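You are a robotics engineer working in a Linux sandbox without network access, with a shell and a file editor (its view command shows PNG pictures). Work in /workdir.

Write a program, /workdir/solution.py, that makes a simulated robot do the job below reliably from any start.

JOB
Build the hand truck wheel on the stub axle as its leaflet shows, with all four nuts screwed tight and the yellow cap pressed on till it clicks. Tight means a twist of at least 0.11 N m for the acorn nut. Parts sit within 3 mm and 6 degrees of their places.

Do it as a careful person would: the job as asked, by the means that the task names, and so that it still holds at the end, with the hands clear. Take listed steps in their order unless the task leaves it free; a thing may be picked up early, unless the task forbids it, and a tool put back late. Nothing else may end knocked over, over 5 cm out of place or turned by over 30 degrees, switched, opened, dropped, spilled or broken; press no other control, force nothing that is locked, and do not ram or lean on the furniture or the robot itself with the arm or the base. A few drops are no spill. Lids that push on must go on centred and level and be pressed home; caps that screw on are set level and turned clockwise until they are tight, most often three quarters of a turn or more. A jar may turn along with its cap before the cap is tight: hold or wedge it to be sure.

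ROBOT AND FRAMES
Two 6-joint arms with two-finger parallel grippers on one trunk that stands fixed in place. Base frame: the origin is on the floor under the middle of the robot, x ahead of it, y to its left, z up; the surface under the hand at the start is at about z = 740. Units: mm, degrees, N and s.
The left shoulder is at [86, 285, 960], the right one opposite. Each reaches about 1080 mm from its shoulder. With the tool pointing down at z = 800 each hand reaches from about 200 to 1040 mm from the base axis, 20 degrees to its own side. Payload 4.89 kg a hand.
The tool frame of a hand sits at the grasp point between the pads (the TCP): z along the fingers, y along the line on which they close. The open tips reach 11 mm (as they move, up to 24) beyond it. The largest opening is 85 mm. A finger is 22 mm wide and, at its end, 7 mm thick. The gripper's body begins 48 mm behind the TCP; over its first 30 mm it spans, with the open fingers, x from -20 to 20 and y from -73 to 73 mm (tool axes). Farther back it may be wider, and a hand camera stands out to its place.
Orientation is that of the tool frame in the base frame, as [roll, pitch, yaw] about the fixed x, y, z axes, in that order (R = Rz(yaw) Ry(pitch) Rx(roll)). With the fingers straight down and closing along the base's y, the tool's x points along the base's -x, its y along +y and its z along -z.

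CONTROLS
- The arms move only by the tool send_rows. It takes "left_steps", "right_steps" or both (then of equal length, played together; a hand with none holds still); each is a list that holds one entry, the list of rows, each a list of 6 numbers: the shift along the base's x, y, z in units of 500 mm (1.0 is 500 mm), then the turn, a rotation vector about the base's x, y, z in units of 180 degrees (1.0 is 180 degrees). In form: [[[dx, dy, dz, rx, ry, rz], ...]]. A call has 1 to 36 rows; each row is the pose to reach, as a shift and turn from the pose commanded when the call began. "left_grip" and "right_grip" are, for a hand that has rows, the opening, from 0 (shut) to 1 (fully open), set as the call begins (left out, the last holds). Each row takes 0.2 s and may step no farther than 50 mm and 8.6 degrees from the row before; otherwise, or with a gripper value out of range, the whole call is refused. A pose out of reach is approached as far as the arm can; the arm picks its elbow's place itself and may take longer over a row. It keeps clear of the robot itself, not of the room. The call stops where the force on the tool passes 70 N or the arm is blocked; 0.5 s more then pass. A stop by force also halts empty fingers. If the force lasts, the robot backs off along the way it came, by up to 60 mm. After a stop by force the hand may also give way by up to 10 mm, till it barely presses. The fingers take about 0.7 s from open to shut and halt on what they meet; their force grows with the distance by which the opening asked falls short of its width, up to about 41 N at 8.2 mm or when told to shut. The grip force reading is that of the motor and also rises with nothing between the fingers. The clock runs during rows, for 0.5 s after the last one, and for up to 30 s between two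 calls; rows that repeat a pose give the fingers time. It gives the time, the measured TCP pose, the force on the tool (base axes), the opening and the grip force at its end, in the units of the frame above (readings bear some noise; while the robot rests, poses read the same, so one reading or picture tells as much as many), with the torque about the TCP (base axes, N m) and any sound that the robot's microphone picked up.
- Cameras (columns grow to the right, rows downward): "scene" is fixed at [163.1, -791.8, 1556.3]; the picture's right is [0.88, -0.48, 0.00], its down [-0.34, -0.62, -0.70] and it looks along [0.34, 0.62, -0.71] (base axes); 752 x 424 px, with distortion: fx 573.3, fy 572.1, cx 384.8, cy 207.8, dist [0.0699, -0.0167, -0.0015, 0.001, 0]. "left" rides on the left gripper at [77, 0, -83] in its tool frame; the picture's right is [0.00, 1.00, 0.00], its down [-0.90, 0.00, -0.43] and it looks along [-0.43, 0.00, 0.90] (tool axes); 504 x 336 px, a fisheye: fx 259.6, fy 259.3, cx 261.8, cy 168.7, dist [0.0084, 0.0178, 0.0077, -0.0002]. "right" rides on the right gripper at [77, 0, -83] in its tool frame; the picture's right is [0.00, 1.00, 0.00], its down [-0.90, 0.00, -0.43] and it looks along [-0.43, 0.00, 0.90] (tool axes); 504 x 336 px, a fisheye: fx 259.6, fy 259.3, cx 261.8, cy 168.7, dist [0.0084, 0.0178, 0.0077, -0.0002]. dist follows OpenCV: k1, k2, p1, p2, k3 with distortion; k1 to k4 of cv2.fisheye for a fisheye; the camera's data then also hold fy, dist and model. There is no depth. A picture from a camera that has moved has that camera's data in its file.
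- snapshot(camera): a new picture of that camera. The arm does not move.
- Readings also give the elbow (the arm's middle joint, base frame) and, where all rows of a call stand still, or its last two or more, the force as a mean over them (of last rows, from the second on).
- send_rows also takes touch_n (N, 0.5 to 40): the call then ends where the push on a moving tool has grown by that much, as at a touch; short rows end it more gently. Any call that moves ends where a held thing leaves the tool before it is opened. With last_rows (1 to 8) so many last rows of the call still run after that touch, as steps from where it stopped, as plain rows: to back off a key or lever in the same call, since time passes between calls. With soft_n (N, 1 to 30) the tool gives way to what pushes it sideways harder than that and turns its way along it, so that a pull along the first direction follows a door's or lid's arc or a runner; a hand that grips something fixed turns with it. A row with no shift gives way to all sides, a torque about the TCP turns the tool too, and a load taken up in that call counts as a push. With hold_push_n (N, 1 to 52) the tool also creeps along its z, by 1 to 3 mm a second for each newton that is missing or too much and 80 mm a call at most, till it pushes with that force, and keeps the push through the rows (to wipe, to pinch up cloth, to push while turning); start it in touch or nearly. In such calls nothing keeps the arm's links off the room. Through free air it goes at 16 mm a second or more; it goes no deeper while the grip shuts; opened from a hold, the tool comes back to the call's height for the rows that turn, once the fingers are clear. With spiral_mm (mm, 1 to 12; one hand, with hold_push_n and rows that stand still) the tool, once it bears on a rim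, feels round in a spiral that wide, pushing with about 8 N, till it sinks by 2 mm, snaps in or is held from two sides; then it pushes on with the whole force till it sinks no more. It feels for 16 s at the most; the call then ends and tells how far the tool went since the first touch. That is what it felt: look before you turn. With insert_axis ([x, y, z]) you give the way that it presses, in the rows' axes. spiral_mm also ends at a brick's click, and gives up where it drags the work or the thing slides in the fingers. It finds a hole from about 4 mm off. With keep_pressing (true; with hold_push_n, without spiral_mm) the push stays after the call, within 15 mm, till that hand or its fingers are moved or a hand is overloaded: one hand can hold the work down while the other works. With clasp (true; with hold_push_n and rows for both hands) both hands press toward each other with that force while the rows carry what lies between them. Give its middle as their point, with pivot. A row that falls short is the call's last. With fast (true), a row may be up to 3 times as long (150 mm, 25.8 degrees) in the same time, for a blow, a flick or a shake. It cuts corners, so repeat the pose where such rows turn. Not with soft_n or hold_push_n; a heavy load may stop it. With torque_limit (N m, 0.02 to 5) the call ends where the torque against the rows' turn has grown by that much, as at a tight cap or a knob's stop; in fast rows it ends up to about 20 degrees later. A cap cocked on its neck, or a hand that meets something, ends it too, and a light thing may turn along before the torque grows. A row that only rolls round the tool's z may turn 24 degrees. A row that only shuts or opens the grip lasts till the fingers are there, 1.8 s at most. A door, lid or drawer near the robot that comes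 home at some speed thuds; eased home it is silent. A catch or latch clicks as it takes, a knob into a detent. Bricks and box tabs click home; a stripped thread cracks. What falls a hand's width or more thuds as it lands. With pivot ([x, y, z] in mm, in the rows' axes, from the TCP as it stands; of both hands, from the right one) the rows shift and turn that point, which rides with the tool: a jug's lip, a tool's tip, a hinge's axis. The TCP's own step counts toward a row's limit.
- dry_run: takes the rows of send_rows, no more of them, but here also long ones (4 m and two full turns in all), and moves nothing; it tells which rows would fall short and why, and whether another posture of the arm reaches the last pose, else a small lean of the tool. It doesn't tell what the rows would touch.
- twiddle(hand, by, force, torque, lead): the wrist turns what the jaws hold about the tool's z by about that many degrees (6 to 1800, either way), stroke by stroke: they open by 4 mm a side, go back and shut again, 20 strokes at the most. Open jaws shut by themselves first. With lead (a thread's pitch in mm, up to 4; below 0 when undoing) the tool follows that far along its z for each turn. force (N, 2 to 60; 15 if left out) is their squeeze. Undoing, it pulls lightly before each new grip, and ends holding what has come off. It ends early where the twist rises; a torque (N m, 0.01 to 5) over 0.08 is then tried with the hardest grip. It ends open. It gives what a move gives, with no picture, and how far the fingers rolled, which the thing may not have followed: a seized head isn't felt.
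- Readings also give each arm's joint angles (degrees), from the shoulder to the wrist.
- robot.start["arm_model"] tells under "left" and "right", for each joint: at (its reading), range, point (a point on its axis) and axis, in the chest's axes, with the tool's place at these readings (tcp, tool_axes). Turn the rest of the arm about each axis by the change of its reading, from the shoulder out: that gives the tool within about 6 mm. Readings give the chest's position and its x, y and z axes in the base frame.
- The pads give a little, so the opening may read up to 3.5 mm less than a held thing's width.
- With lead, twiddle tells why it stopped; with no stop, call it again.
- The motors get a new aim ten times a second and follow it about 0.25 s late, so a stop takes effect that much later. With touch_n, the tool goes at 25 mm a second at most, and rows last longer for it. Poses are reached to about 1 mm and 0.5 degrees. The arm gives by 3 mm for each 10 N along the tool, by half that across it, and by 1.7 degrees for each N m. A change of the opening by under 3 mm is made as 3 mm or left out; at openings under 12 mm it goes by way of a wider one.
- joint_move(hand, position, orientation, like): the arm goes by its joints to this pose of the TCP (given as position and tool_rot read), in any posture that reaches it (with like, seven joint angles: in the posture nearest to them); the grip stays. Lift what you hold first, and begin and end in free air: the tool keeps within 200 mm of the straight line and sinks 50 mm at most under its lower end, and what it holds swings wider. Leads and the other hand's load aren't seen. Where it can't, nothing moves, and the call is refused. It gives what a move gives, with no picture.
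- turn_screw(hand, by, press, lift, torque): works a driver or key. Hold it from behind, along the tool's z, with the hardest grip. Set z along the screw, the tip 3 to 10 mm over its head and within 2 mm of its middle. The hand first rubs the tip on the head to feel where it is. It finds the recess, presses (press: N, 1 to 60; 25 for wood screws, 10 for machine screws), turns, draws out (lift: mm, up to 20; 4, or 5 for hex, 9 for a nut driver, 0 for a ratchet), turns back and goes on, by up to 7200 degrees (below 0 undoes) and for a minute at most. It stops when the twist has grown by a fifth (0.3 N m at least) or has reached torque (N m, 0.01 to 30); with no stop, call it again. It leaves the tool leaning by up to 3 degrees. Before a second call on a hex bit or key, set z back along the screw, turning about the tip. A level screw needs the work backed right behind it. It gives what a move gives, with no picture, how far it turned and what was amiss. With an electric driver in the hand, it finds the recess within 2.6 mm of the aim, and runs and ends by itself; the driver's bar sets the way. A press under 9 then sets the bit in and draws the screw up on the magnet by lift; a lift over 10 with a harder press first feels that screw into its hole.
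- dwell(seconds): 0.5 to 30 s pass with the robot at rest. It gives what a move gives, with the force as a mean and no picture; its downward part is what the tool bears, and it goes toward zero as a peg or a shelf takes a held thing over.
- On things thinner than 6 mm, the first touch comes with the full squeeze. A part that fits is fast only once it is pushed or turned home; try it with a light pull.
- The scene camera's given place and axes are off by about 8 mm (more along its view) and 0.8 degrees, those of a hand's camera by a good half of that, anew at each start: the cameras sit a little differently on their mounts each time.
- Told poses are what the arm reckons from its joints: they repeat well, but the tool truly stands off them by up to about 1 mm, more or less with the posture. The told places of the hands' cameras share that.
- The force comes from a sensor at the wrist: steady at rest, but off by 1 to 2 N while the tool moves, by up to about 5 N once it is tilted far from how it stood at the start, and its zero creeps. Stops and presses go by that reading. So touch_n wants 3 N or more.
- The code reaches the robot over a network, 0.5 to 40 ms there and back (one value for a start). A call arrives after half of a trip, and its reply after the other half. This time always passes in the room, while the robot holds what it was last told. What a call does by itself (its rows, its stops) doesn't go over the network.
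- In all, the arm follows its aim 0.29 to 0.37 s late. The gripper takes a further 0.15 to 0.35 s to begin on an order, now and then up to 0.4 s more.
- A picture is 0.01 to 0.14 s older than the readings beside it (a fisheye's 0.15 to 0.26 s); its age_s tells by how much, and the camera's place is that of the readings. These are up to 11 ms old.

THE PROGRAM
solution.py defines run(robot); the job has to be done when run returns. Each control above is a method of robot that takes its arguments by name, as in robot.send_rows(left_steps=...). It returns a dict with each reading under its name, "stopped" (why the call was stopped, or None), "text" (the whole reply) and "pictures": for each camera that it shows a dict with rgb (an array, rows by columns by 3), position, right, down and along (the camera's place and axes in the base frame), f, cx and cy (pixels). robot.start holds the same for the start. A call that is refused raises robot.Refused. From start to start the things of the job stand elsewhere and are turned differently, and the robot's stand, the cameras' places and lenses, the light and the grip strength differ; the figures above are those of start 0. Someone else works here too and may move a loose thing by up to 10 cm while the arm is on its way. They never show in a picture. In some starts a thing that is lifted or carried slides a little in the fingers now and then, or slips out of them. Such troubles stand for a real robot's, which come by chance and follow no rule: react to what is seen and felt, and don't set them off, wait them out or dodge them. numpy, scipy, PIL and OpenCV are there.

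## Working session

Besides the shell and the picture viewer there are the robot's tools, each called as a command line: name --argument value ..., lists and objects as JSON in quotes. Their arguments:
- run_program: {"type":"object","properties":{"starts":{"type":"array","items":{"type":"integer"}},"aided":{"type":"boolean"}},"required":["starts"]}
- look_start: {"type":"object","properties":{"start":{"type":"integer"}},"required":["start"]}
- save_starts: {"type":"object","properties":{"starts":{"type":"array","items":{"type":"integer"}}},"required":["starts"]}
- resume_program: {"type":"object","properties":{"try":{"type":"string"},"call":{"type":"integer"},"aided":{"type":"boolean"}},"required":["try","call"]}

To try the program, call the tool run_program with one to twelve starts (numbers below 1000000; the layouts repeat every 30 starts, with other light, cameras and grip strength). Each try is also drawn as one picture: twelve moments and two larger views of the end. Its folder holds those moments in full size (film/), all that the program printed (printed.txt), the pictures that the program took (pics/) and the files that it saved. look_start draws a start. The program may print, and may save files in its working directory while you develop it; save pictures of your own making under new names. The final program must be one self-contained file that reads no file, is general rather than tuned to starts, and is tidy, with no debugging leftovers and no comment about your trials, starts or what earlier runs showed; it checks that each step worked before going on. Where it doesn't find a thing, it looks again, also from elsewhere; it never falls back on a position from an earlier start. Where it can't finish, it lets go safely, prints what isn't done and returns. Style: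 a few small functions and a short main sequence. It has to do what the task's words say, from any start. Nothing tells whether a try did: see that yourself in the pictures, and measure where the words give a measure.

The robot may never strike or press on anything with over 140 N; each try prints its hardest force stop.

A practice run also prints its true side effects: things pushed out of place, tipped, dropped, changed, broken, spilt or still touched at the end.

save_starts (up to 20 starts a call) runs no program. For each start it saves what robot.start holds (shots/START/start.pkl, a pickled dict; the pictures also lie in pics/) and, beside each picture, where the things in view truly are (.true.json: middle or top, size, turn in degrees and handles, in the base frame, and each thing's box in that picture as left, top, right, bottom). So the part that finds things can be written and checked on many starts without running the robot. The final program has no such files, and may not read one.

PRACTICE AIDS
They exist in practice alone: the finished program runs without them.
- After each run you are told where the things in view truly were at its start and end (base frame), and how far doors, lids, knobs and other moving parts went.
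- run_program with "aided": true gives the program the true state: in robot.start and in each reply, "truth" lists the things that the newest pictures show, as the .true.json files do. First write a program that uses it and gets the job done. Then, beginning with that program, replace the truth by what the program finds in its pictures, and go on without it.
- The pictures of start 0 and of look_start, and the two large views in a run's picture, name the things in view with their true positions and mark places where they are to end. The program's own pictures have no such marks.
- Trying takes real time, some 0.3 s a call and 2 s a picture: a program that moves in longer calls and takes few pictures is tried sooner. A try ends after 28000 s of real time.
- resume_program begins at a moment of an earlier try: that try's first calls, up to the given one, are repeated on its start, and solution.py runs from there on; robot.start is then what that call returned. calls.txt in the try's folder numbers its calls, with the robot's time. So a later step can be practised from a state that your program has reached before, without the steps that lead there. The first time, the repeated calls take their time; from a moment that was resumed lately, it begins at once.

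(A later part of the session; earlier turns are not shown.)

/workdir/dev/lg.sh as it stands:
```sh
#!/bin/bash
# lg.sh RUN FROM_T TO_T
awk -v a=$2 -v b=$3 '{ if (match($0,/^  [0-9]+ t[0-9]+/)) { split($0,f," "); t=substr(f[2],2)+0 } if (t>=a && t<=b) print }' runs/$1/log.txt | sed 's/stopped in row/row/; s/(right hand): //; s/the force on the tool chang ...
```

run_program --starts '[67,68,69,70,71,72,73,74,75,76,77,78]' --aided true

```text
start 67: the program ran to its end; ended at 770 s after 517 calls; force stops 0; side effects: none; picture: runs/042_start67/film.png
truly, at the start (base frame, mm): axle collar middle [761.0, 27.0, 748.0], turned 93.0 degrees; axle washer middle [780.0, -328.0, 755.0], turned -90.0 degrees; ball bearing middle [501.0, -220.0, 745.0], turned 19.0 degrees; wheel hub middle [609.0, -350.0, 766.0], turned -75.0 degrees; spacer sleeve middle [778.0, -232.0, 752.0], turned -137.0 degrees; ball bearing middle [725.0, -444.0, 745.0], turned 166.0 degrees; foam tire middle [846.0, 286.0, 766.0], turned 143.0 degrees; rim plate middle [676.0, -622.0, 746.0], turned 145.0 degrees; axle washer middle [780.0, -392.0, 755.0], turned -90.0 degrees; acorn nut middle [472.0, -154.0, 747.0], turned 151.0 degrees; acorn nut middle [726.0, 72.0, 747.0], turned -131.0 degrees; acorn nut middle [482.0, 214.0, 747.0], turned 40.0 degrees; acorn nut middle [611.0, 198.0, 747.0], turned 155.0 degrees; axle cap middle [694.0, -54.0, 751.0], turned 28.0 degrees; wheel leaflet middle [919.0, -157.0, 873.0], turned -88.0 degrees
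truly, at the end (base frame, mm): axle washer middle [780.0, -328.0, 755.0], turned -90.0 degrees; wheel hub middle [615.0, -149.0, 799.0], turned -90.0 degrees; ball bearing middle [615.0, -150.0, 813.0], turned 167.0 degrees; foam tire middle [615.0, -149.0, 795.0], turned 11.0 degrees; rim plate middle [615.0, -149.0, 813.0], turned -179.0 degrees; acorn nut middle [429.0, -74.0, 752.0], turned -179.0 degrees; acorn nut middle [726.0, 72.0, 747.0], turned -131.0 degrees; acorn nut middle [482.0, 214.0, 747.0], turned 40.0 degrees; acorn nut middle [611.0, 198.0, 747.0], turned 155.0 degrees; axle cap middle [754.0, 0.0, 751.0], turned 12.0 degrees
[349] the tire slipped out of the fingers
[415] DROP rim r63 -> [([8.0, -61.0, 89.0], 6)]
[516] no rim found
[598] no rim found
[718] the fingers met something over the rim
[727] the upturned rim slipped out of the fingers
[770] Not done: nut, nut, nut, nut, washer, cap

start 68: the program ran to its end; ended at 1032 s after 706 calls; force stops 0; side effects: none; picture: runs/042_start68/film.png
truly, at the start (base frame, mm): axle collar middle [849.0, -296.0, 748.0], turned 112.0 degrees; axle washer middle [730.0, -178.0, 755.0], turned -90.0 degrees; ball bearing middle [655.0, -57.0, 745.0], turned 105.0 degrees; wheel hub middle [393.0, -40.0, 766.0], turned -90.0 degrees; spacer sleeve middle [643.0, -116.0, 752.0], turned 164.0 degrees; ball bearing middle [654.0, -190.0, 745.0], turned 178.0 degrees; foam tire middle [584.0, 239.0, 766.0], turned 83.0 degrees; rim plate middle [637.0, -425.0, 746.0], turned 10.0 degrees; axle washer middle [725.0, -249.0, 755.0], turned -86.0 degrees; acorn nut middle [464.0, 99.0, 747.0], turned 170.0 degrees; acorn nut middle [294.0, 319.0, 747.0], turned 46.0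 degrees; acorn nut middle [673.0, 410.0, 747.0], turned 160.0 degrees; acorn nut middle [768.0, 256.0, 747.0], turned -170.0 degrees; axle cap middle [833.0, -431.0, 751.0], turned 113.0 degrees; wheel leaflet middle [882.0, -1.0, 873.0], turned -93.0 degrees
truly, at the end (base frame, mm): axle washer middle [730.0, -178.0, 755.0], turned -90.0 degrees; wheel hub middle [564.0, 0.0, 799.0], turned -97.0 degrees; ball bearing middle [565.0, 0.0, 813.0], turned -131.0 degrees; foam tire middle [565.0, 0.0, 795.0], turned 79.0 degrees; rim plate middle [637.0, -425.0, 746.0], turned 10.0 degrees; acorn nut middle [432.0, 152.0, 747.0], turned -60.0 degrees; acorn nut middle [294.0, 319.0, 747.0], turned 46.0 degrees; acorn nut middle [673.0, 410.0, 747.0], turned 160.0 degrees; acorn nut middle [768.0, 256.0, 747.0], turned -170.0 degrees; axle cap middle [833.0, -431.0, 751.0], turned 113.0 degrees
[212] DROP hub r50 -> [([-228.0, -48.0, 26.0], 180)]
[253] no hub found
[413] DROP tire r31 -> [([1.0, -1.0, 55.0], 0)]
[431] there is no way to grip the tire
[440] there is no way to grip the tire
[539] no tire found
[644] no tire found
[1032] Not done: tire, rim, nut, nut, nut, nut, washer, cap

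start 69: the program ran to its end; ended at 1301 s after 965 calls; force stops 0; side effects: none; picture: runs/042_start69/film.png
truly, at the start (base frame, mm): axle collar middle [778.0, -507.0, 748.0], turned 104.0 degrees; axle washer middle [878.0, -273.0, 755.0], turned -88.0 degrees; ball bearing middle [470.0, -327.0, 745.0], turned 116.0 degrees; wheel hub middle [745.0, -304.0, 766.0], turned -121.0 degrees; spacer sleeve middle [869.0, -125.0, 752.0], turned 56.0 degrees; ball bearing middle [860.0, -445.0, 745.0], turned -12.0 degrees; foam tire middle [757.0, 199.0, 766.0], turned 171.0 degrees; rim plate middle [590.0, -547.0, 746.0], turned 143.0 degrees; axle washer middle [880.0, -342.0, 755.0], turned -90.0 degrees; acorn nut middle [564.0, 61.0, 747.0], turned 130.0 degrees; acorn nut middle [889.0, 343.0, 747.0], turned 102.0 degrees; acorn nut middle [669.0, 31.0, 747.0], turned -77.0 degrees; acorn nut middle [841.0, 381.0, 747.0], turned -11.0 degrees; axle cap middle [1015.0, -389.0, 751.0], turned 18.0 degrees
truly, at the end (base frame, mm): axle washer middle [878.0, -273.0, 755.0], turned -88.0 degrees; wheel hub middle [716.0, -99.0, 799.0], turned -35.0 degrees; spacer sleeve middle [715.0, -100.0, 796.0], turned 109.0 degrees; ball bearing middle [705.0, -184.0, 757.0], turned -151.0 degrees; foam tire middle [757.0, 199.0, 766.0], turned 171.0 degrees; rim plate middle [590.0, -547.0, 746.0], turned 143.0 degrees; acorn nut middle [564.0, 61.0, 747.0], turned 130.0 degrees; acorn nut middle [889.0, 343.0, 747.0], turned 102.0 degrees; acorn nut middle [530.0, -25.0, 752.0], turned -91.0 degrees; acorn nut middle [841.0, 381.0, 747.0], turned -11.0 degrees; axle cap middle [1015.0, -389.0, 751.0], turned 18.0 degrees
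[145] the bearing slipped out of the fingers
[252] DROP hub r103 -> [([24.0, -108.0, 31.0], 5)]
[346] no bearing found
[403] no bearing found
[448] the fingers missed the bearing
[477] the fingers missed the bearing
[557] there is no way to grip the bearing
[564] there is no way to grip the bearing
[1108] the fingers met something over the bearing
[1301] Not done: bearing, tire, rim, nut, nut, nut, nut, washer, cap

start 70: the program ran to its end; ended at 604 s after 387 calls; force stops 0; side effects: none; picture: runs/042_start70/film.png
truly, at the start (base frame, mm): axle collar middle [651.0, -307.0, 748.0], turned -173.0 degrees; axle washer middle [827.0, -279.0, 755.0], turned -94.0 degrees; ball bearing middle [833.0, -71.0, 745.0], turned 39.0 degrees; wheel hub middle [523.0, -240.0, 766.0], turned 94.0 degrees; spacer sleeve middle [762.0, -151.0, 752.0], turned 159.0 degrees; ball bearing middle [752.0, -272.0, 745.0], turned -73.0 degrees; foam tire middle [516.0, 118.0, 766.0], turned -81.0 degrees; rim plate middle [496.0, -475.0, 746.0], turned 101.0 degrees; axle washer middle [830.0, -342.0, 755.0], turned -90.0 degrees; acorn nut middle [725.0, 207.0, 747.0], turned -46.0 degrees; acorn nut middle [729.0, 268.0, 747.0], turned -155.0 degrees; acorn nut middle [536.0, 276.0, 747.0], turned -63.0 degrees; acorn nut middle [696.0, 328.0, 747.0], turned 97.0 degrees; axle cap middle [952.0, -356.0, 751.0], turned 35.0 degrees
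truly, at the end (base frame, mm): axle collar middle [665.0, -100.0, 762.0], turned -160.0 degrees; axle washer middle [827.0, -279.0, 755.0], turned -94.0 degrees; ball bearing middle [665.0, -100.0, 778.0], turned 82.0 degrees; wheel hub middle [665.0, -100.0, 799.0], turned -94.0 degrees; spacer sleeve middle [665.0, -100.0, 796.0], turned -171.0 degrees; ball bearing middle [665.0, -100.0, 813.0], turned -34.0 degrees; foam tire middle [664.0, -100.0, 795.0], turned -101.0 degrees; rim plate middle [664.0, -101.0, 813.0], turned -4.0 degrees; acorn nut middle [725.0, 207.0, 747.0], turned -46.0 degrees; acorn nut middle [729.0, 268.0, 747.0], turned -155.0 degrees; acorn nut middle [536.0, 276.0, 747.0], turned -63.0 degrees; acorn nut middle [696.0, 328.0, 747.0], turned 97.0 degrees; axle cap middle [952.0, -356.0, 751.0], turned 35.0 degrees
[182] DROP hub r57 -> [([-197.0, -86.0, 26.0], 180)]
[222] no hub found
[415] DROP tire r58 -> [([-2.0, 14.0, 76.0], 22)]
[480] DROP rim r63 -> [([-28.0, -56.0, 89.0], 6)]
[510] the fingers missed the rim
[556] the rim does not go on
[604] Not done: nut, nut, nut, nut, washer, cap

start 71: the program ran to its end; ended at 498 s after 349 calls; force stops 0; side effects: none; picture: runs/042_start71/film.png
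truly, at the start (base frame, mm): axle collar middle [701.0, -180.0, 748.0], turned -31.0 degrees; axle washer middle [780.0, -328.0, 755.0], turned -90.0 degrees; ball bearing middle [860.0, -432.0, 745.0], turned -171.0 degrees; wheel hub middle [507.0, -300.0, 766.0], turned 122.0 degrees; spacer sleeve middle [825.0, -484.0, 752.0], turned -32.0 degrees; ball bearing middle [762.0, -185.0, 745.0], turned 54.0 degrees; foam tire middle [478.0, 42.0, 766.0], turned -147.0 degrees; rim plate middle [532.0, -530.0, 746.0], turned -136.0 degrees; axle washer middle [780.0, -392.0, 755.0], turned -90.0 degrees; acorn nut middle [729.0, 296.0, 747.0], turned -34.0 degrees; acorn nut middle [788.0, 24.0, 747.0], turned -127.0 degrees; acorn nut middle [774.0, -90.0, 747.0], turned 26.0 degrees; acorn nut middle [723.0, 247.0, 747.0], turned 141.0 degrees; axle cap middle [884.0, -488.0, 751.0], turned 140.0 degrees; wheel leaflet middle [949.0, -133.0, 873.0], turned -89.0 degrees
truly, at the end (base frame, mm): ball bearing middle [615.0, -150.0, 813.0], turned -156.0 degrees; wheel hub middle [615.0, -150.0, 799.0], turned -160.0 degrees; foam tire middle [615.0, -150.0, 795.0], turned -37.0 degrees; rim plate middle [615.0, -151.0, 813.0], turned -160.0 degrees; axle washer middle [780.0, -392.0, 755.0], turned -90.0 degrees; acorn nut middle [729.0, 296.0, 747.0], turned -34.0 degrees; acorn nut middle [788.0, 24.0, 747.0], turned -127.0 degrees; acorn nut middle [655.0, 50.0, 752.0], turned -152.0 degrees; acorn nut middle [723.0, 247.0, 747.0], turned 141.0 degrees; axle cap middle [884.0, -488.0, 751.0], turned 140.0 degrees; filter cover middle [590.0, 760.0, 773.0], turned -90.0 degrees
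[84] the fingers missed the collar
[306] DROP tire r120 -> [([-72.0, 105.0, 59.0], 25)]
[394] no tire found
[452] DROP rim r90 -> [([-30.0, -158.0, 6.0], 0)]
[498] Not done: nut, nut, nut, nut, washer, cap

start 72: the program ran to its end; ended at 1248 s after 881 calls; force stops 0; side effects: none; picture: runs/042_start72/film.png
truly, at the start (base frame, mm): axle collar middle [400.0, -212.0, 748.0], turned -178.0 degrees; axle washer middle [727.0, -376.0, 755.0], turned -94.0 degrees; ball bearing middle [693.0, -170.0, 745.0], turned 114.0 degrees; wheel hub middle [588.0, -401.0, 766.0], turned 141.0 degrees; spacer sleeve middle [313.0, -347.0, 752.0], turned 2.0 degrees; ball bearing middle [711.0, -622.0, 745.0], turned -139.0 degrees; foam tire middle [405.0, 41.0, 766.0], turned 125.0 degrees; rim plate middle [472.0, -612.0, 746.0], turned 10.0 degrees; axle washer middle [728.0, -447.0, 755.0], turned -84.0 degrees; acorn nut middle [329.0, 280.0, 747.0], turned -151.0 degrees; acorn nut middle [597.0, 272.0, 747.0], turned -151.0 degrees; acorn nut middle [685.0, -29.0, 747.0], turned 36.0 degrees; acorn nut middle [768.0, 108.0, 747.0], turned 13.0 degrees; axle cap middle [439.0, -292.0, 751.0], turned -1.0 degrees; wheel leaflet middle [872.0, -266.0, 873.0], turned -88.0 degrees
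truly, at the end (base frame, mm): wheel hub middle [565.0, -201.0, 799.0], turned 90.0 degrees; ball bearing middle [565.0, -200.0, 813.0], turned -98.0 degrees; foam tire middle [566.0, -201.0, 795.0], turned 108.0 degrees; rim plate middle [565.0, -200.0, 813.0], turned 89.0 degrees; axle washer middle [728.0, -447.0, 755.0], turned -84.0 degrees; acorn nut middle [329.0, 280.0, 747.0], turned -151.0 degrees; acorn nut middle [597.0, 272.0, 747.0], turned -151.0 degrees; acorn nut middle [685.0, -29.0, 747.0], turned 36.0 degrees; acorn nut middle [768.0, 108.0, 747.0], turned 13.0 degrees; axle cap middle [456.0, -376.0, 751.0], turned 28.0 degrees; filter cover middle [540.0, 710.0, 773.0], turned -90.0 degrees
[156] the bearing slipped out of the fingers
[255] DROP hub r29 -> [([13.0, -329.0, 26.0], 0)]
[395] DROP tire r87 -> [([-61.0, 81.0, 69.0], 34)]
[487] no tire found
[571] no tire found
[1248] Not done: nut, nut, nut, nut, washer, cap

start 73: the program ran to its end; ended at 951 s after 671 calls; force stops 0; side effects: none; picture: runs/042_start73/film.png
truly, at the start (base frame, mm): axle collar middle [453.0, -417.0, 748.0], turned -102.0 degrees; axle washer middle [730.0, -328.0, 755.0], turned -90.0 degrees; ball bearing middle [385.0, -351.0, 745.0], turned -70.0 degrees; wheel hub middle [382.0, -230.0, 766.0], turned 17.0 degrees; spacer sleeve middle [555.0, -296.0, 752.0], turned -88.0 degrees; ball bearing middle [747.0, -577.0, 745.0], turned 36.0 degrees; foam tire middle [561.0, 26.0, 766.0], turned 143.0 degrees; rim plate middle [438.0, -572.0, 746.0], turned 9.0 degrees; axle washer middle [730.0, -392.0, 755.0], turned -90.0 degrees; acorn nut middle [582.0, 280.0, 747.0], turned -83.0 degrees; acorn nut middle [787.0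, 186.0, 747.0], turned -177.0 degrees; acorn nut middle [504.0, 197.0, 747.0], turned 161.0 degrees; acorn nut middle [685.0, 351.0, 747.0], turned -36.0 degrees; axle cap middle [890.0, -370.0, 751.0], turned 43.0 degrees; wheel leaflet middle [848.0, -75.0, 873.0], turned -90.0 degrees
truly, at the end (base frame, mm): wheel hub middle [565.0, -150.0, 799.0], turned -88.0 degrees; ball bearing middle [565.0, -150.0, 813.0], turned 79.0 degrees; foam tire middle [564.0, -149.0, 795.0], turned -175.0 degrees; rim plate middle [565.0, -150.0, 813.0], turned 93.0 degrees; axle washer middle [730.0, -392.0, 755.0], turned -90.0 degrees; acorn nut middle [582.0, 280.0, 747.0], turned -83.0 degrees; acorn nut middle [787.0, 186.0, 747.0], turned -177.0 degrees; acorn nut middle [504.0, 197.0, 747.0], turned 161.0 degrees; acorn nut middle [685.0, 351.0, 747.0], turned -36.0 degrees; axle cap middle [890.0, -370.0, 751.0], turned 43.0 degrees; filter cover middle [540.0, 760.0, 773.0], turned -90.0 degrees
[170] DROP hub r57 -> [([-177.0, 178.0, 26.0], 0)]
[288] DROP tire r151 -> [([3.0, 205.0, 26.0], 0)]
[317] the tire slipped out of the fingers
[378] DROP rim r95 -> [([-41.0, -123.0, 44.0], 48)]
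[466] no rim found
[554] no rim found
[893] the fingers missed the rim
[950] Not done: nut, nut, nut, nut, washer, cap

start 74: the program ran to its end; ended at 578 s after 393 calls; force stops 0; side effects: none; picture: runs/042_start74/film.png
truly, at the start (base frame, mm): axle collar middle [314.0, -98.0, 748.0], turned -120.0 degrees; axle washer middle [728.0, -172.0, 755.0], turned -93.0 degrees; ball bearing middle [737.0, -101.0, 745.0], turned 55.0 degrees; wheel hub middle [534.0, -207.0, 766.0], turned -85.0 degrees; spacer sleeve middle [685.0, 99.0, 752.0], turned 147.0 degrees; ball bearing middle [660.0, -203.0, 745.0], turned -92.0 degrees; foam tire middle [396.0, 179.0, 766.0], turned -10.0 degrees; rim plate middle [672.0, -431.0, 746.0], turned -7.0 degrees; axle washer middle [730.0, -242.0, 755.0], turned -90.0 degrees; acorn nut middle [577.0, 120.0, 747.0], turned 2.0 degrees; acorn nut middle [721.0, 310.0, 747.0], turned 87.0 degrees; acorn nut middle [560.0, 481.0, 747.0], turned -175.0 degrees; acorn nut middle [561.0, 431.0, 747.0], turned -35.0 degrees; axle cap middle [832.0, -270.0, 751.0], turned -103.0 degrees; wheel leaflet middle [906.0, 15.0, 873.0], turned -90.0 degrees
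truly, at the end (base frame, mm): wheel hub middle [565.0, 1.0, 799.0], turned -88.0 degrees; ball bearing middle [565.0, 0.0, 813.0], turned -58.0 degrees; foam tire middle [565.0, 0.0, 795.0], turned 17.0 degrees; rim plate middle [564.0, 1.0, 813.0], turned 91.0 degrees; axle washer middle [730.0, -242.0, 755.0], turned -90.0 degrees; acorn nut middle [579.0, 199.0, 747.0], turned 1.0 degrees; acorn nut middle [721.0, 310.0, 747.0], turned 87.0 degrees; acorn nut middle [560.0, 481.0, 747.0], turned -175.0 degrees; acorn nut middle [561.0, 431.0, 747.0], turned -35.0 degrees; axle cap middle [832.0, -270.0, 751.0], turned -103.0 degrees
[205] DROP hub r78 -> [([-12.0, -86.0, 33.0], 6)]
[317] DROP tire r108 -> [([-64.0, 70.0, 70.0], 34)]
[405] no tire found
[460] DROP rim r63 -> [([15.0, -61.0, 89.0], 6)]
[492] the fingers missed the rim
[527] the fingers met something over the rim
[578] Not done: nut, nut, nut, nut, washer, cap

start 75: the program ran to its end; ended at 2269 s after 1753 calls; force stops 0; side effects: none; picture: runs/042_start75/film.png
truly, at the start (base frame, mm): axle collar middle [870.0, -475.0, 748.0], turned -68.0 degrees; axle washer middle [730.0, -328.0, 755.0], turned -90.0 degrees; ball bearing middle [636.0, -254.0, 745.0], turned -15.0 degrees; wheel hub middle [375.0, -318.0, 766.0], turned 41.0 degrees; spacer sleeve middle [711.0, -175.0, 752.0], turned -36.0 degrees; ball bearing middle [574.0, -370.0, 745.0], turned -82.0 degrees; foam tire middle [582.0, 131.0, 766.0], turned -101.0 degrees; rim plate middle [476.0, -551.0, 746.0], turned -114.0 degrees; axle washer middle [730.0, -392.0, 755.0], turned -90.0 degrees; acorn nut middle [844.0, 189.0, 747.0], turned -109.0 degrees; acorn nut middle [706.0, 354.0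, 747.0], turned -169.0 degrees; acorn nut middle [369.0, 19.0, 747.0], turned 8.0 degrees; acorn nut middle [560.0, 328.0, 747.0], turned 173.0 degrees; axle cap middle [561.0, -301.0, 751.0], turned 36.0 degrees
truly, at the end (base frame, mm): wheel hub middle [565.0, -149.0, 799.0], turned 103.0 degrees; ball bearing middle [565.0, -150.0, 813.0], turned -25.0 degrees; foam tire middle [565.0, -149.0, 795.0], turned 158.0 degrees; rim plate middle [557.0, -184.0, 837.0], turned -73.0 degrees; axle washer middle [730.0, -392.0, 755.0], turned -90.0 degrees; acorn nut middle [844.0, 189.0, 747.0], turned -109.0 degrees; acorn nut middle [706.0, 354.0, 747.0], turned -169.0 degrees; acorn nut middle [369.0, 19.0, 747.0], turned 8.0 degrees; acorn nut middle [560.0, 328.0, 747.0], turned 173.0 degrees; axle cap middle [505.0, -349.0, 751.0], turned 20.0 degrees
[218] DROP hub r113 -> [([-78.0, -74.0, 31.0], 4)]
[330] DROP tire r143 -> [([-20.0, 152.0, 39.0], 10)]
[395] DROP rim r31 -> [([-8.0, -35.0, 97.0], 12)]
[458] no rim found
[524] no rim found
[2269] Not done: rim, nut, nut, nut, nut, washer, cap

start 76: the program ran to its end; ended at 2324 s after 1829 calls; force stops 0; side effects: none; picture: runs/042_start76/film.png
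truly, at the start (base frame, mm): axle collar middle [820.0, -442.0, 748.0], turned -157.0 degrees; axle washer middle [726.0, -322.0, 755.0], turned -94.0 degrees; ball bearing middle [597.0, -566.0, 745.0], turned -169.0 degrees; wheel hub middle [387.0, -157.0, 766.0], turned 25.0 degrees; spacer sleeve middle [641.0, -292.0, 752.0], turned -25.0 degrees; ball bearing middle [825.0, -529.0, 745.0], turned -177.0 degrees; foam tire middle [504.0, 85.0, 766.0], turned -132.0 degrees; rim plate middle [573.0, -451.0, 746.0], turned -167.0 degrees; axle washer middle [730.0, -392.0, 755.0], turned -90.0 degrees; acorn nut middle [821.0, 168.0, 747.0], turned -22.0 degrees; acorn nut middle [731.0, -74.0, 747.0], turned 175.0 degrees; acorn nut middle [533.0, 296.0, 747.0], turned -26.0 degrees; acorn nut middle [715.0, 167.0, 747.0], turned -149.0 degrees; axle cap middle [719.0, -490.0, 751.0], turned -108.0 degrees
truly, at the end (base frame, mm): wheel hub middle [566.0, -150.0, 799.0], turned 5.0 degrees; ball bearing middle [565.0, -150.0, 813.0], turned -108.0 degrees; foam tire middle [565.0, -150.0, 795.0], turned -164.0 degrees; rim plate middle [567.0, -184.0, 837.0], turned -174.0 degrees; axle washer middle [730.0, -392.0, 755.0], turned -90.0 degrees; acorn nut middle [821.0, 168.0, 747.0], turned -22.0 degrees; acorn nut middle [731.0, -74.0, 747.0], turned 175.0 degrees; acorn nut middle [533.0, 296.0, 747.0], turned -26.0 degrees; acorn nut middle [715.0, 167.0, 747.0], turned -149.0 degrees; axle cap middle [719.0, -490.0, 751.0], turned -108.0 degrees; filter cover middle [540.0, 760.0, 773.0], turned -90.0 degrees
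[235] the bearing slipped out of the fingers
[314] DROP tire r153 -> [([-56.0, 160.0, 28.0], 1)]
[377] DROP rim r31 -> [([1.0, -35.0, 97.0], 12)]
[445] no rim found
[502] no rim found
[2324] Not done: rim, nut, nut, nut, nut, washer, cap

start 77: the program ran to its end; ended at 2127 s after 1638 calls; force stops 0; side effects: none; picture: runs/042_start77/film.png
truly, at the start (base frame, mm): axle collar middle [875.0, -113.0, 748.0], turned -7.0 degrees; axle washer middle [880.0, -278.0, 755.0], turned -90.0 degrees; ball bearing middle [695.0, -409.0, 745.0], turned -128.0 degrees; wheel hub middle [563.0, -125.0, 766.0], turned 16.0 degrees; spacer sleeve middle [771.0, -244.0, 752.0], turned -94.0 degrees; ball bearing middle [815.0, -396.0, 745.0], turned 70.0 degrees; foam tire middle [685.0, 150.0, 766.0], turned -20.0 degrees; rim plate middle [584.0, -430.0, 746.0], turned 94.0 degrees; axle washer middle [879.0, -335.0, 755.0], turned -89.0 degrees; acorn nut middle [911.0, 131.0, 747.0], turned -89.0 degrees; acorn nut middle [982.0, 176.0, 747.0], turned 125.0 degrees; acorn nut middle [864.0, -43.0, 747.0], turned -27.0 degrees; acorn nut middle [761.0, 400.0, 747.0], turned 30.0 degrees; axle cap middle [1018.0, -401.0, 751.0], turned 126.0 degrees
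truly, at the end (base frame, mm): axle washer middle [880.0, -278.0, 755.0], turned -90.0 degrees; wheel hub middle [716.0, -100.0, 799.0], turned 10.0 degrees; ball bearing middle [715.0, -100.0, 813.0], turned 67.0 degrees; foam tire middle [714.0, -100.0, 795.0], turned -57.0 degrees; rim plate middle [701.0, -132.0, 837.0], turned 100.0 degrees; acorn nut middle [911.0, 131.0, 747.0], turned -89.0 degrees; acorn nut middle [982.0, 176.0, 747.0], turned 125.0 degrees; acorn nut middle [679.0, -300.0, 752.0], turned -150.0 degrees; acorn nut middle [761.0, 400.0, 747.0], turned 30.0 degrees; axle cap middle [1018.0, -401.0, 751.0], turned 126.0 degrees
[297] DROP tire r109 -> [([-16.0, 121.0, 59.0], 25)]
[360] DROP rim r30 -> [([-13.0, -32.0, 97.0], 12)]
[429] no rim found
[488] no rim found
[2127] Not done: rim, nut, nut, nut, nut, washer, cap

start 78: the program ran to its end; ended at 352 s after 259 calls; force stops 0; side effects: none; picture: runs/042_start78/film.png
truly, at the start (base frame, mm): axle collar middle [745.0, -462.0, 748.0], turned 5.0 degrees; axle washer middle [830.0, -328.0, 755.0], turned -90.0 degrees; ball bearing middle [807.0, -193.0, 745.0], turned -17.0 degrees; wheel hub middle [470.0, -169.0, 766.0], turned -40.0 degrees; spacer sleeve middle [745.0, -357.0, 752.0], turned -57.0 degrees; ball bearing middle [747.0, -258.0, 745.0], turned 17.0 degrees; foam tire middle [665.0, 84.0, 766.0], turned -24.0 degrees; rim plate middle [565.0, -374.0, 746.0], turned -130.0 degrees; axle washer middle [830.0, -392.0, 755.0], turned -90.0 degrees; acorn nut middle [825.0, 121.0, 747.0], turned -173.0 degrees; acorn nut middle [799.0, 284.0, 747.0], turned -127.0 degrees; acorn nut middle [831.0, -21.0, 747.0], turned -95.0 degrees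; acorn nut middle [914.0, 96.0, 747.0], turned 123.0 degrees; axle cap middle [916.0, -457.0, 751.0], turned 112.0 degrees
truly, at the end (base frame, mm): axle collar middle [665.0, -150.0, 762.0], turned 7.0 degrees; axle washer middle [665.0, -150.0, 771.0], turned -112.0 degrees; ball bearing middle [665.0, -150.0, 778.0], turned 23.0 degrees; wheel hub middle [665.0, -150.0, 799.0], turned -7.0 degrees; spacer sleeve middle [666.0, -150.0, 796.0], turned -54.0 degrees; ball bearing middle [665.0, -150.0, 813.0], turned 53.0 degrees; foam tire middle [665.0, -150.0, 795.0], turned -30.0 degrees; rim plate middle [665.0, -151.0, 813.0], turned -98.0 degrees; axle washer middle [830.0, -392.0, 755.0], turned -90.0 degrees; acorn nut middle [825.0, 121.0, 747.0], turned -173.0 degrees; acorn nut middle [799.0, 284.0, 747.0], turned -127.0 degrees; acorn nut middle [831.0, -21.0, 747.0], turned -95.0 degrees; acorn nut middle [914.0, 96.0, 747.0], turned 123.0 degrees; axle cap middle [916.0, -457.0, 751.0], turned 112.0 degrees
[195] the fingers missed the sleeve
[274] DROP tire r58 -> [([-4.0, 35.0, 71.0], 36)]
[352] Not done: nut, nut, nut, nut, washer, cap
```

```bash
cd /workdir && F='look_at.spin\|go.travel'; bash dev/lg.sh 042_start75 395 530 150 | grep -v "$F" | head -40; echo; bash dev/lg.sh 042_start69 143 260 150 | grep -v "$F" | head -40
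```

```text
DROP rim [ -7.22 -29.99 112.99] [([-8.0, -35.0, 97.0], 12)]
!!! DROP rim r31 -> [([-8.0, -35.0, 97.0], 12)]
  274 t398 r recover.grip 1 {'grip': 58} p[ 557.8 -179.3  877.4] F[-0.2  0.   0.1] Tz0.02 gap58.3 q[12, 18, 111, 129, 90, 90]   
  276 t399 r travel 1  p[ 557.3 -179.5  907.2] F[-0.5  0.1 -0.3] Tz0.0 gap58.3 q[12, 15, 109, 124, 90, 90]   
  277 t401 r travel 6 {'fast': True, 'grip': 85} p[ 557.9 -179.2  929.9] F[-0.8  0.2 -0.2] Tz0.0 gap85.3 q[12, 14, 107, 121, 90, 57]   
  282 t408 r travel 13 {'fast': True} p[ 450.2 -520.3 1100. ] F[0.1 0.8 0.6] Tz-0.01 gap85.3 q[-34, -15, 109, 94, 90, -34]   
  284 t411 l travel 11 {'fast': True, 'grip': 85} p[ 492.9  195.  1040.3] F[0.4 0.6 0.7] Tz0.03 gap85.3 q[10, 4, 98, 91, 86, 17]   
  287 t413 l travel 8 {'fast': True, 'grip': 85} p[ 654.7  164.3 1040. ] F[0.2 0.  0.3] Tz0.02 gap85.3 q[12, 16, 90, 116, 91, 3]   
  290 t417 l travel 13 {'fast': True} p[ 449.8  519.9 1099.6] F[ 0.5 -0.2  0. ] Tz0.02 gap85.3 q[-34, -15, 110, 94, 90, -34]   
  292 t419 r travel 6 {'fast': True, 'grip': 85} p[ 493.  -476.3 1040.4] F[0.2 0.  0.7] Tz0.01 gap85.3 q[-22, -2, 105, 92, 95, -23]   
  295 t421 r travel 8 {'fast': True, 'grip': 85} p[ 655.4 -458.  1039.4] F[-1.  -1.2 -0.3] Tz0.02 gap85.3 q[-19, 9, 99, 116, 85, -29]   
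  298 t424 r travel 12 {'fast': True, 'grip': 85} p[ 492.8 -144.2 1040.1] F[-1.   0.  -0.1] Tz0.0 gap85.3 q[16, 8, 94, 91, 87, 13]   
  301 t426 r travel 8 {'fast': True, 'grip': 85} p[ 654.9 -176.4 1040.2] F[-1.3 -0.3 -0.9] Tz0.01 gap85.3 q[12, 16, 90, 115, 94, 25]   
  304 t432 r travel 8 {'fast': True, 'grip': 85} p[ 634.8 -100.6  947.7] F[-0.4  0.6  0.5] Tz0.01 gap85.3 q[17, 26, 88, 113, 90, -28]   
  309 t438 r travel 9 {'fast': True, 'grip': 85} p[516.2 -79.4 948.2] F[-0.4  0.  -0.6] Tz0.01 gap85.3 q[23, 14, 103, 117, 90, 158]   
  314 t444 r travel 7 {'fast': True, 'grip': 85} p[ 495.  -197.9  948.2] F[-0.5  0.1 -0.4] Tz0.01 gap85.3 q[11, 4, 116, 120, 90, 101]   
  319 t450 r travel 7 {'fast': True, 'grip': 85} p[ 613.8 -219.   948. ] F[-1.6  0.3 -0.4] Tz0.0 gap85.3 q[7, 17, 100, 117, 90, 52]   
  324 t457 r travel 9 {'fast': True, 'grip': 85} p[ 564.8 -148.7  930.1] F[-0.6  0.5  0.3] Tz0.01 gap85.3 q[15, 16, 104, 120, 90, 60]   
!!! no rim found
EXAMINE tire [ 222.9 -235.1  751. ] 0.24 for rim
  329 t464 r travel 12 {'fast': True, 'grip': 85} p[ 222.5 -235.7  869.4] F[-1.2 -0.6 -0.6] Tz0.01 gap85.3 q[16, -32, 154, 122, 90, -119]   
  334 t472 r travel 14 {'fast': True} p[ 450.1 -519.7 1099.9] F[-1.   0.4 -0.2] Tz-0.01 gap85.3 q[-34, -15, 109, 94, 90, -34]   
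  336 t475 l travel 12 {'fast': True, 'grip': 85} p[ 492.8  186.1 1040. ] F[0.7 1.  1. ] Tz0.04 gap85.3 q[11, 5, 98, 91, 87, 13]   
  339 t477 l travel 8 {'fast': True, 'grip': 85} p[ 654.9  152.6 1040.1] F[ 0.1 -0.2  0. ] Tz0.02 gap85.3 q[12, 16, 89, 116, 90, -2]   
  342 t481 l travel 13 {'fast': True} p[ 450.   520.2 1100.5] F[ 0.7 -0.3  0.4] Tz0.03 gap85.3 q[-34, -15, 109, 94, 90, -34]   
  344 t483 r travel 7 {'fast': True, 'grip': 85} p[ 493.6 -501.7 1039.5] F[-0.6  0.4  0.5] Tz0.01 gap85.3 q[-26, -1, 104, 92, 93, -15]   
  347 t485 r travel 8 {'fast': True, 'grip': 85} p[ 654.7 -465.8 1039.6] F[-0.7 -0.5 -0.3] Tz0.01 gap85.3 q[-19, 9, 98, 116, 86, -26]   
  350 t488 r travel 12 {'fast': True, 'grip': 85} p[ 493.  -163.1 1040.4] F[0.1 0.6 0.6] Tz0.01 gap85.3 q[13, 6, 96, 91, 86, 20]   
  353 t491 r travel 8 {'fast': True, 'grip': 85} p[ 654.9 -146.7 1040.3] F[-0.8 -0.3 -1.4] Tz0.01 gap85.3 q[14, 17, 88, 115, 92, 12]   
  356 t496 r travel 7 {'fast': True, 'grip': 85} p[594.  -68.9 948. ] F[0.  0.4 0.3] Tz0.02 gap85.3 q[21, 23, 91, 114, 90, 21]   
  361 t503 r travel 12 {'fast': True, 'grip': 85} p[ 485.2 -120.4  947.9] F[-0.4  0.8  0.5] Tz-0.01 gap85.3 q[20, 8, 111, 119, 90, -25]   
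  366 t509 r travel 9 {'fast': True, 'grip': 85} p[ 535.8 -229.   948. ] F[-0.7  0.3 -0.5] Tz0.0 gap85.3 q[7, 7, 112, 120, 90, -38]   
  371 t515 r travel 7 {'fast': True, 'grip': 85} p[ 644.5 -178.2  948. ] F[-1.1  0.3 -0.6] Tz0.01 gap85.3 q[10, 22, 92, 115, 90, 55]   
  376 t522 r travel 9 {'fast': True, 'grip': 85} p[ 564.8 -149.1  930. ] F[-0.8  0.   0.6] Tz0.03 gap85.3 q[15, 16, 104, 120, 90, 60]   
!!! no rim found
  381 t529 r travel 13 {'fast': True} p[ 450.  -519.6 1099.6] F[ 0.   0.3 -0.1] Tz0.0 gap85.3 q[-34, -15, 109, 94, 90, -34]   

  115 t145 r travel 18  p[ 720.4 -113.1  879.5] F[ 0.  -0.7  0.2] Tz-0.02 gap0.0 q[14, 38, 78, 116, 90, -76] row 16 the held thing left the tool; the 
!!! the bearing slipped out of the fingers
  116 t147 r recover.grip 1 {'grip': 45} p[ 720.5 -113.2  879.4] F[-0.1 -0.9  0.2] Tz-0.02 gap44.8 q[14, 38, 78, 116, 90, -76]   
  118 t149 r travel 5 {'fast': True, 'grip': 85} p[ 715.2 -100.   867.9] F[-0.1 -0.3  0.5] Tz0.0 gap84.8 q[16, 39, 78, 117, 90, -74]   
 FIT height_over_seat #119 moved [ 0.28 -0.68 -5.98] turned [ 0.9 -0.   0. ] len 723 sharp 1.08 bearing c[ 715.21 -100.86  772.52] tilt 0.9 yaw 0.0 di
  121 t151 r travel 1  p[ 715.4 -100.1  898.8] F[-0.2 -0.2 -0.8] Tz0.0 gap84.8 q[16, 37, 76, 114, 90, -74]   
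  122 t152 r travel 6 {'fast': True, 'grip': 85} p[ 720.6 -113.4  930.1] F[-0.6  0.3 -0.1] Tz-0.01 gap84.8 q[14, 36, 74, 110, 90, -76]   
EXAMINE bearing [747.45 -48.24 751.5 ] 0.32 for bearing
  127 t158 r travel 9 {'fast': True, 'grip': 85} p[747.  -48.2 829. ] F[ 0.  -0.3  0.2] Tz0.0 gap84.8 q[19, 48, 67, 116, 90, -71]   
EXAMINE bearing [681.45 -48.24 757.5 ] 0.31 for bearing
  132 t162 r travel 1  p[747.1 -48.5 863.7] F[-0.1  0.1 -1. ] Tz-0.02 gap84.8 q[19, 46, 66, 112, 90, 19]   
  133 t164 r travel 9 {'fast': True, 'grip': 85} p[681.8 -47.9 835.4] F[0.6 0.2 0.4] Tz-0.03 gap84.8 q[20, 41, 80, 121, 90, 110]   
EXAMINE bearing [ 681.45 -152.24  757.5 ] 0.21 for bearing
  138 t168 r travel 1  p[681.5 -47.9 863.6] F[-0.2 -0.1 -0.5] Tz-0.01 gap84.8 q[20, 39, 80, 119, 90, 20]   
  139 t170 r travel 7 {'fast': True, 'grip': 85} p[ 681.6 -152.8  835.9] F[ 0.2  0.  -0.3] Tz0.0 gap84.8 q[12, 35, 90, 125, 90, 12]   
EXAMINE bearing [ 470.93 -326.09  751.  ] 0.39 for bearing
  144 t176 r travel 10 {'fast': True, 'grip': 85} p[ 470.7 -325.9  828.8] F[-0.3 -0.1  0. ] Tz0.0 gap84.8 q[-6, 8, 134, 142, 90, -96]   
 MEASURE #147 merit 79.3 clarity 2.05 bearing c[ 469.3  -326.77  746.23] tilt 0.0 yaw -0.6 dir -180 | err [-0.7   0.23  1.23] true tilt 0 yaw 116.0
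 FIT recognise #147 moved [0.11 0.16 0.  ] turned [ 0.    0.   -0.04] len 1538 sharp 2.04 bearing c[ 469.41 -326.61  745.5 ] tilt 0.0 yaw -0.6 dir -18
TAKE bearing [ 469.41 -326.61  745.5 ] aside=False
  149 t181 r travel 6 {'fast': True, 'grip': 54} p[ 469.7 -326.4  791.3] F[-0.1 -0.2  0. ] Tz0.01 gap54.1 q[-6, 14, 136, 150, 90, -35]   
  150 t184 r close_on.lower 7 {'touch_n': 6} p[ 469.8 -326.2  766.4] F[ 0.  -0.4  0.5] Tz0.01 gap54.1 q[-6, 18, 137, 155, 90, -35]   
  151 t185 r close_on.grip 1 {'grip': 0} p[ 469.8 -326.1  766.4] F[ 0.  -0.2  0.2] Tz0.01 gap34.4 q[-6, 18, 137, 155, 90, -35]   
  153 t189 r travel 17  p[ 715.  -100.2  879.3] F[-0.3 -0.7 -0.6] Tz-0.03 gap34.4 q[15, 38, 78, 116, 90, 15]   
 FIT aim #154 moved [ 0.53 -0.32  0.91] turned [ 0.19 -0.2  -0.  ] len 0 sharp 0 bearing c[ 715.48 -100.43  859.11] tilt 0.5 yaw 0.3 dir 79 | err [ 0.
  155 t190 r aim 1  p[714.  -99.9 878.9] F[-0.1 -0.4 -0.4] Tz0.01 gap34.4 q[16, 39, 77, 115, 90, 16]   
  156 t195 r sink.lower 22 {'touch_n': 7} p[715.  -99.9 799.2] F[-1.  -0.7  4.7] Tz-0.01 gap34.4 q[16, 44, 81, 124, 90, 16]   
  157 t197 r mount.grip 1 {'grip': 44} p[ 714.9 -100.   799.3] F[ 0.  -0.3  0.5] Tz-0.01 gap44.5 q[16, 44, 80, 124, 90, 16]   
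  159 t198 r travel 1  p[ 714.2 -100.1  832.1] F[-0.4 -0.4 -0.1] Tz-0.04 gap44.5 q[16, 42, 80, 121, 90, 16]   
  160 t200 r travel 6 {'fast': True, 'grip': 85} p[715.1 -99.9 868.5] F[ 0.   0.1 -0.6] Tz-0.04 gap85.1 q[16, 39, 78, 118, 90, 16]   
 FIT height_over_seat #161 moved [-0.08 -0.3   0.49] turned [ 0.31 -0.49 -0.  ] len 745 sharp 1.55 bearing c[ 714.8  -100.42  778.99] tilt 0.6 yaw -0.
==== make_room () call 161 t200 rim[ 591. -544.]0.95 hub[ 743. -304.]0.91 tire[763. 204.]0.89 cap[1015. -390.]0.93 nut[887. 344.]0.91 nut[841. 386.]0.
EXAMINE nut [671.45  31.76 751.  ] 0.94 for nut
  163 t203 r travel 8 {'fast': True, 'grip': 85} p[671.4  32.4 819.7] F[ 0.1 -0.4  0.3] Tz0.0 gap85.1 q[26, 46, 73, 120, 90, 26]   
 MEASURE #166 merit 2.9 clarity 0.55 washer c[670.15  23.72 751.83] tilt 92.6 yaw -93.6 dir -91 | err [-44.85 123.72 -19.17] true tilt 0 yaw -66.0
 MEASURE #166 merit 17.7 clarity 1.32 nut c[670.2   31.26 749.06] tilt 91.6 yaw -79.0 dir 10 | err [1.2  0.26 2.06] true tilt 90 yaw -77.0
 FIT recognise #166 moved [-0.12  0.28  0.  ] turned [-0.    0.    0.56] len 444 sharp 1.30 nut c[670.1   31.43 747.5 ] tilt 90.0 yaw -79.6 dir 10 | e
TAKE nut [670.1   31.43 747.5 ] aside=True
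  168 t209 r travel 9 {'fast': True, 'grip': 32} p[659.4  29.4 793.4] F[0.  0.8 0.1] Tz-0.01 gap31.7 q[29, 44, 95, 162, 98, 17]   
  169 t211 r close_on.lower 8 {'touch_n': 6} p[659.3  29.3 766. ] F[0.1 0.8 0.2] Tz0.0 gap31.7 q[29, 47, 95, 165, 98, 17]   
```

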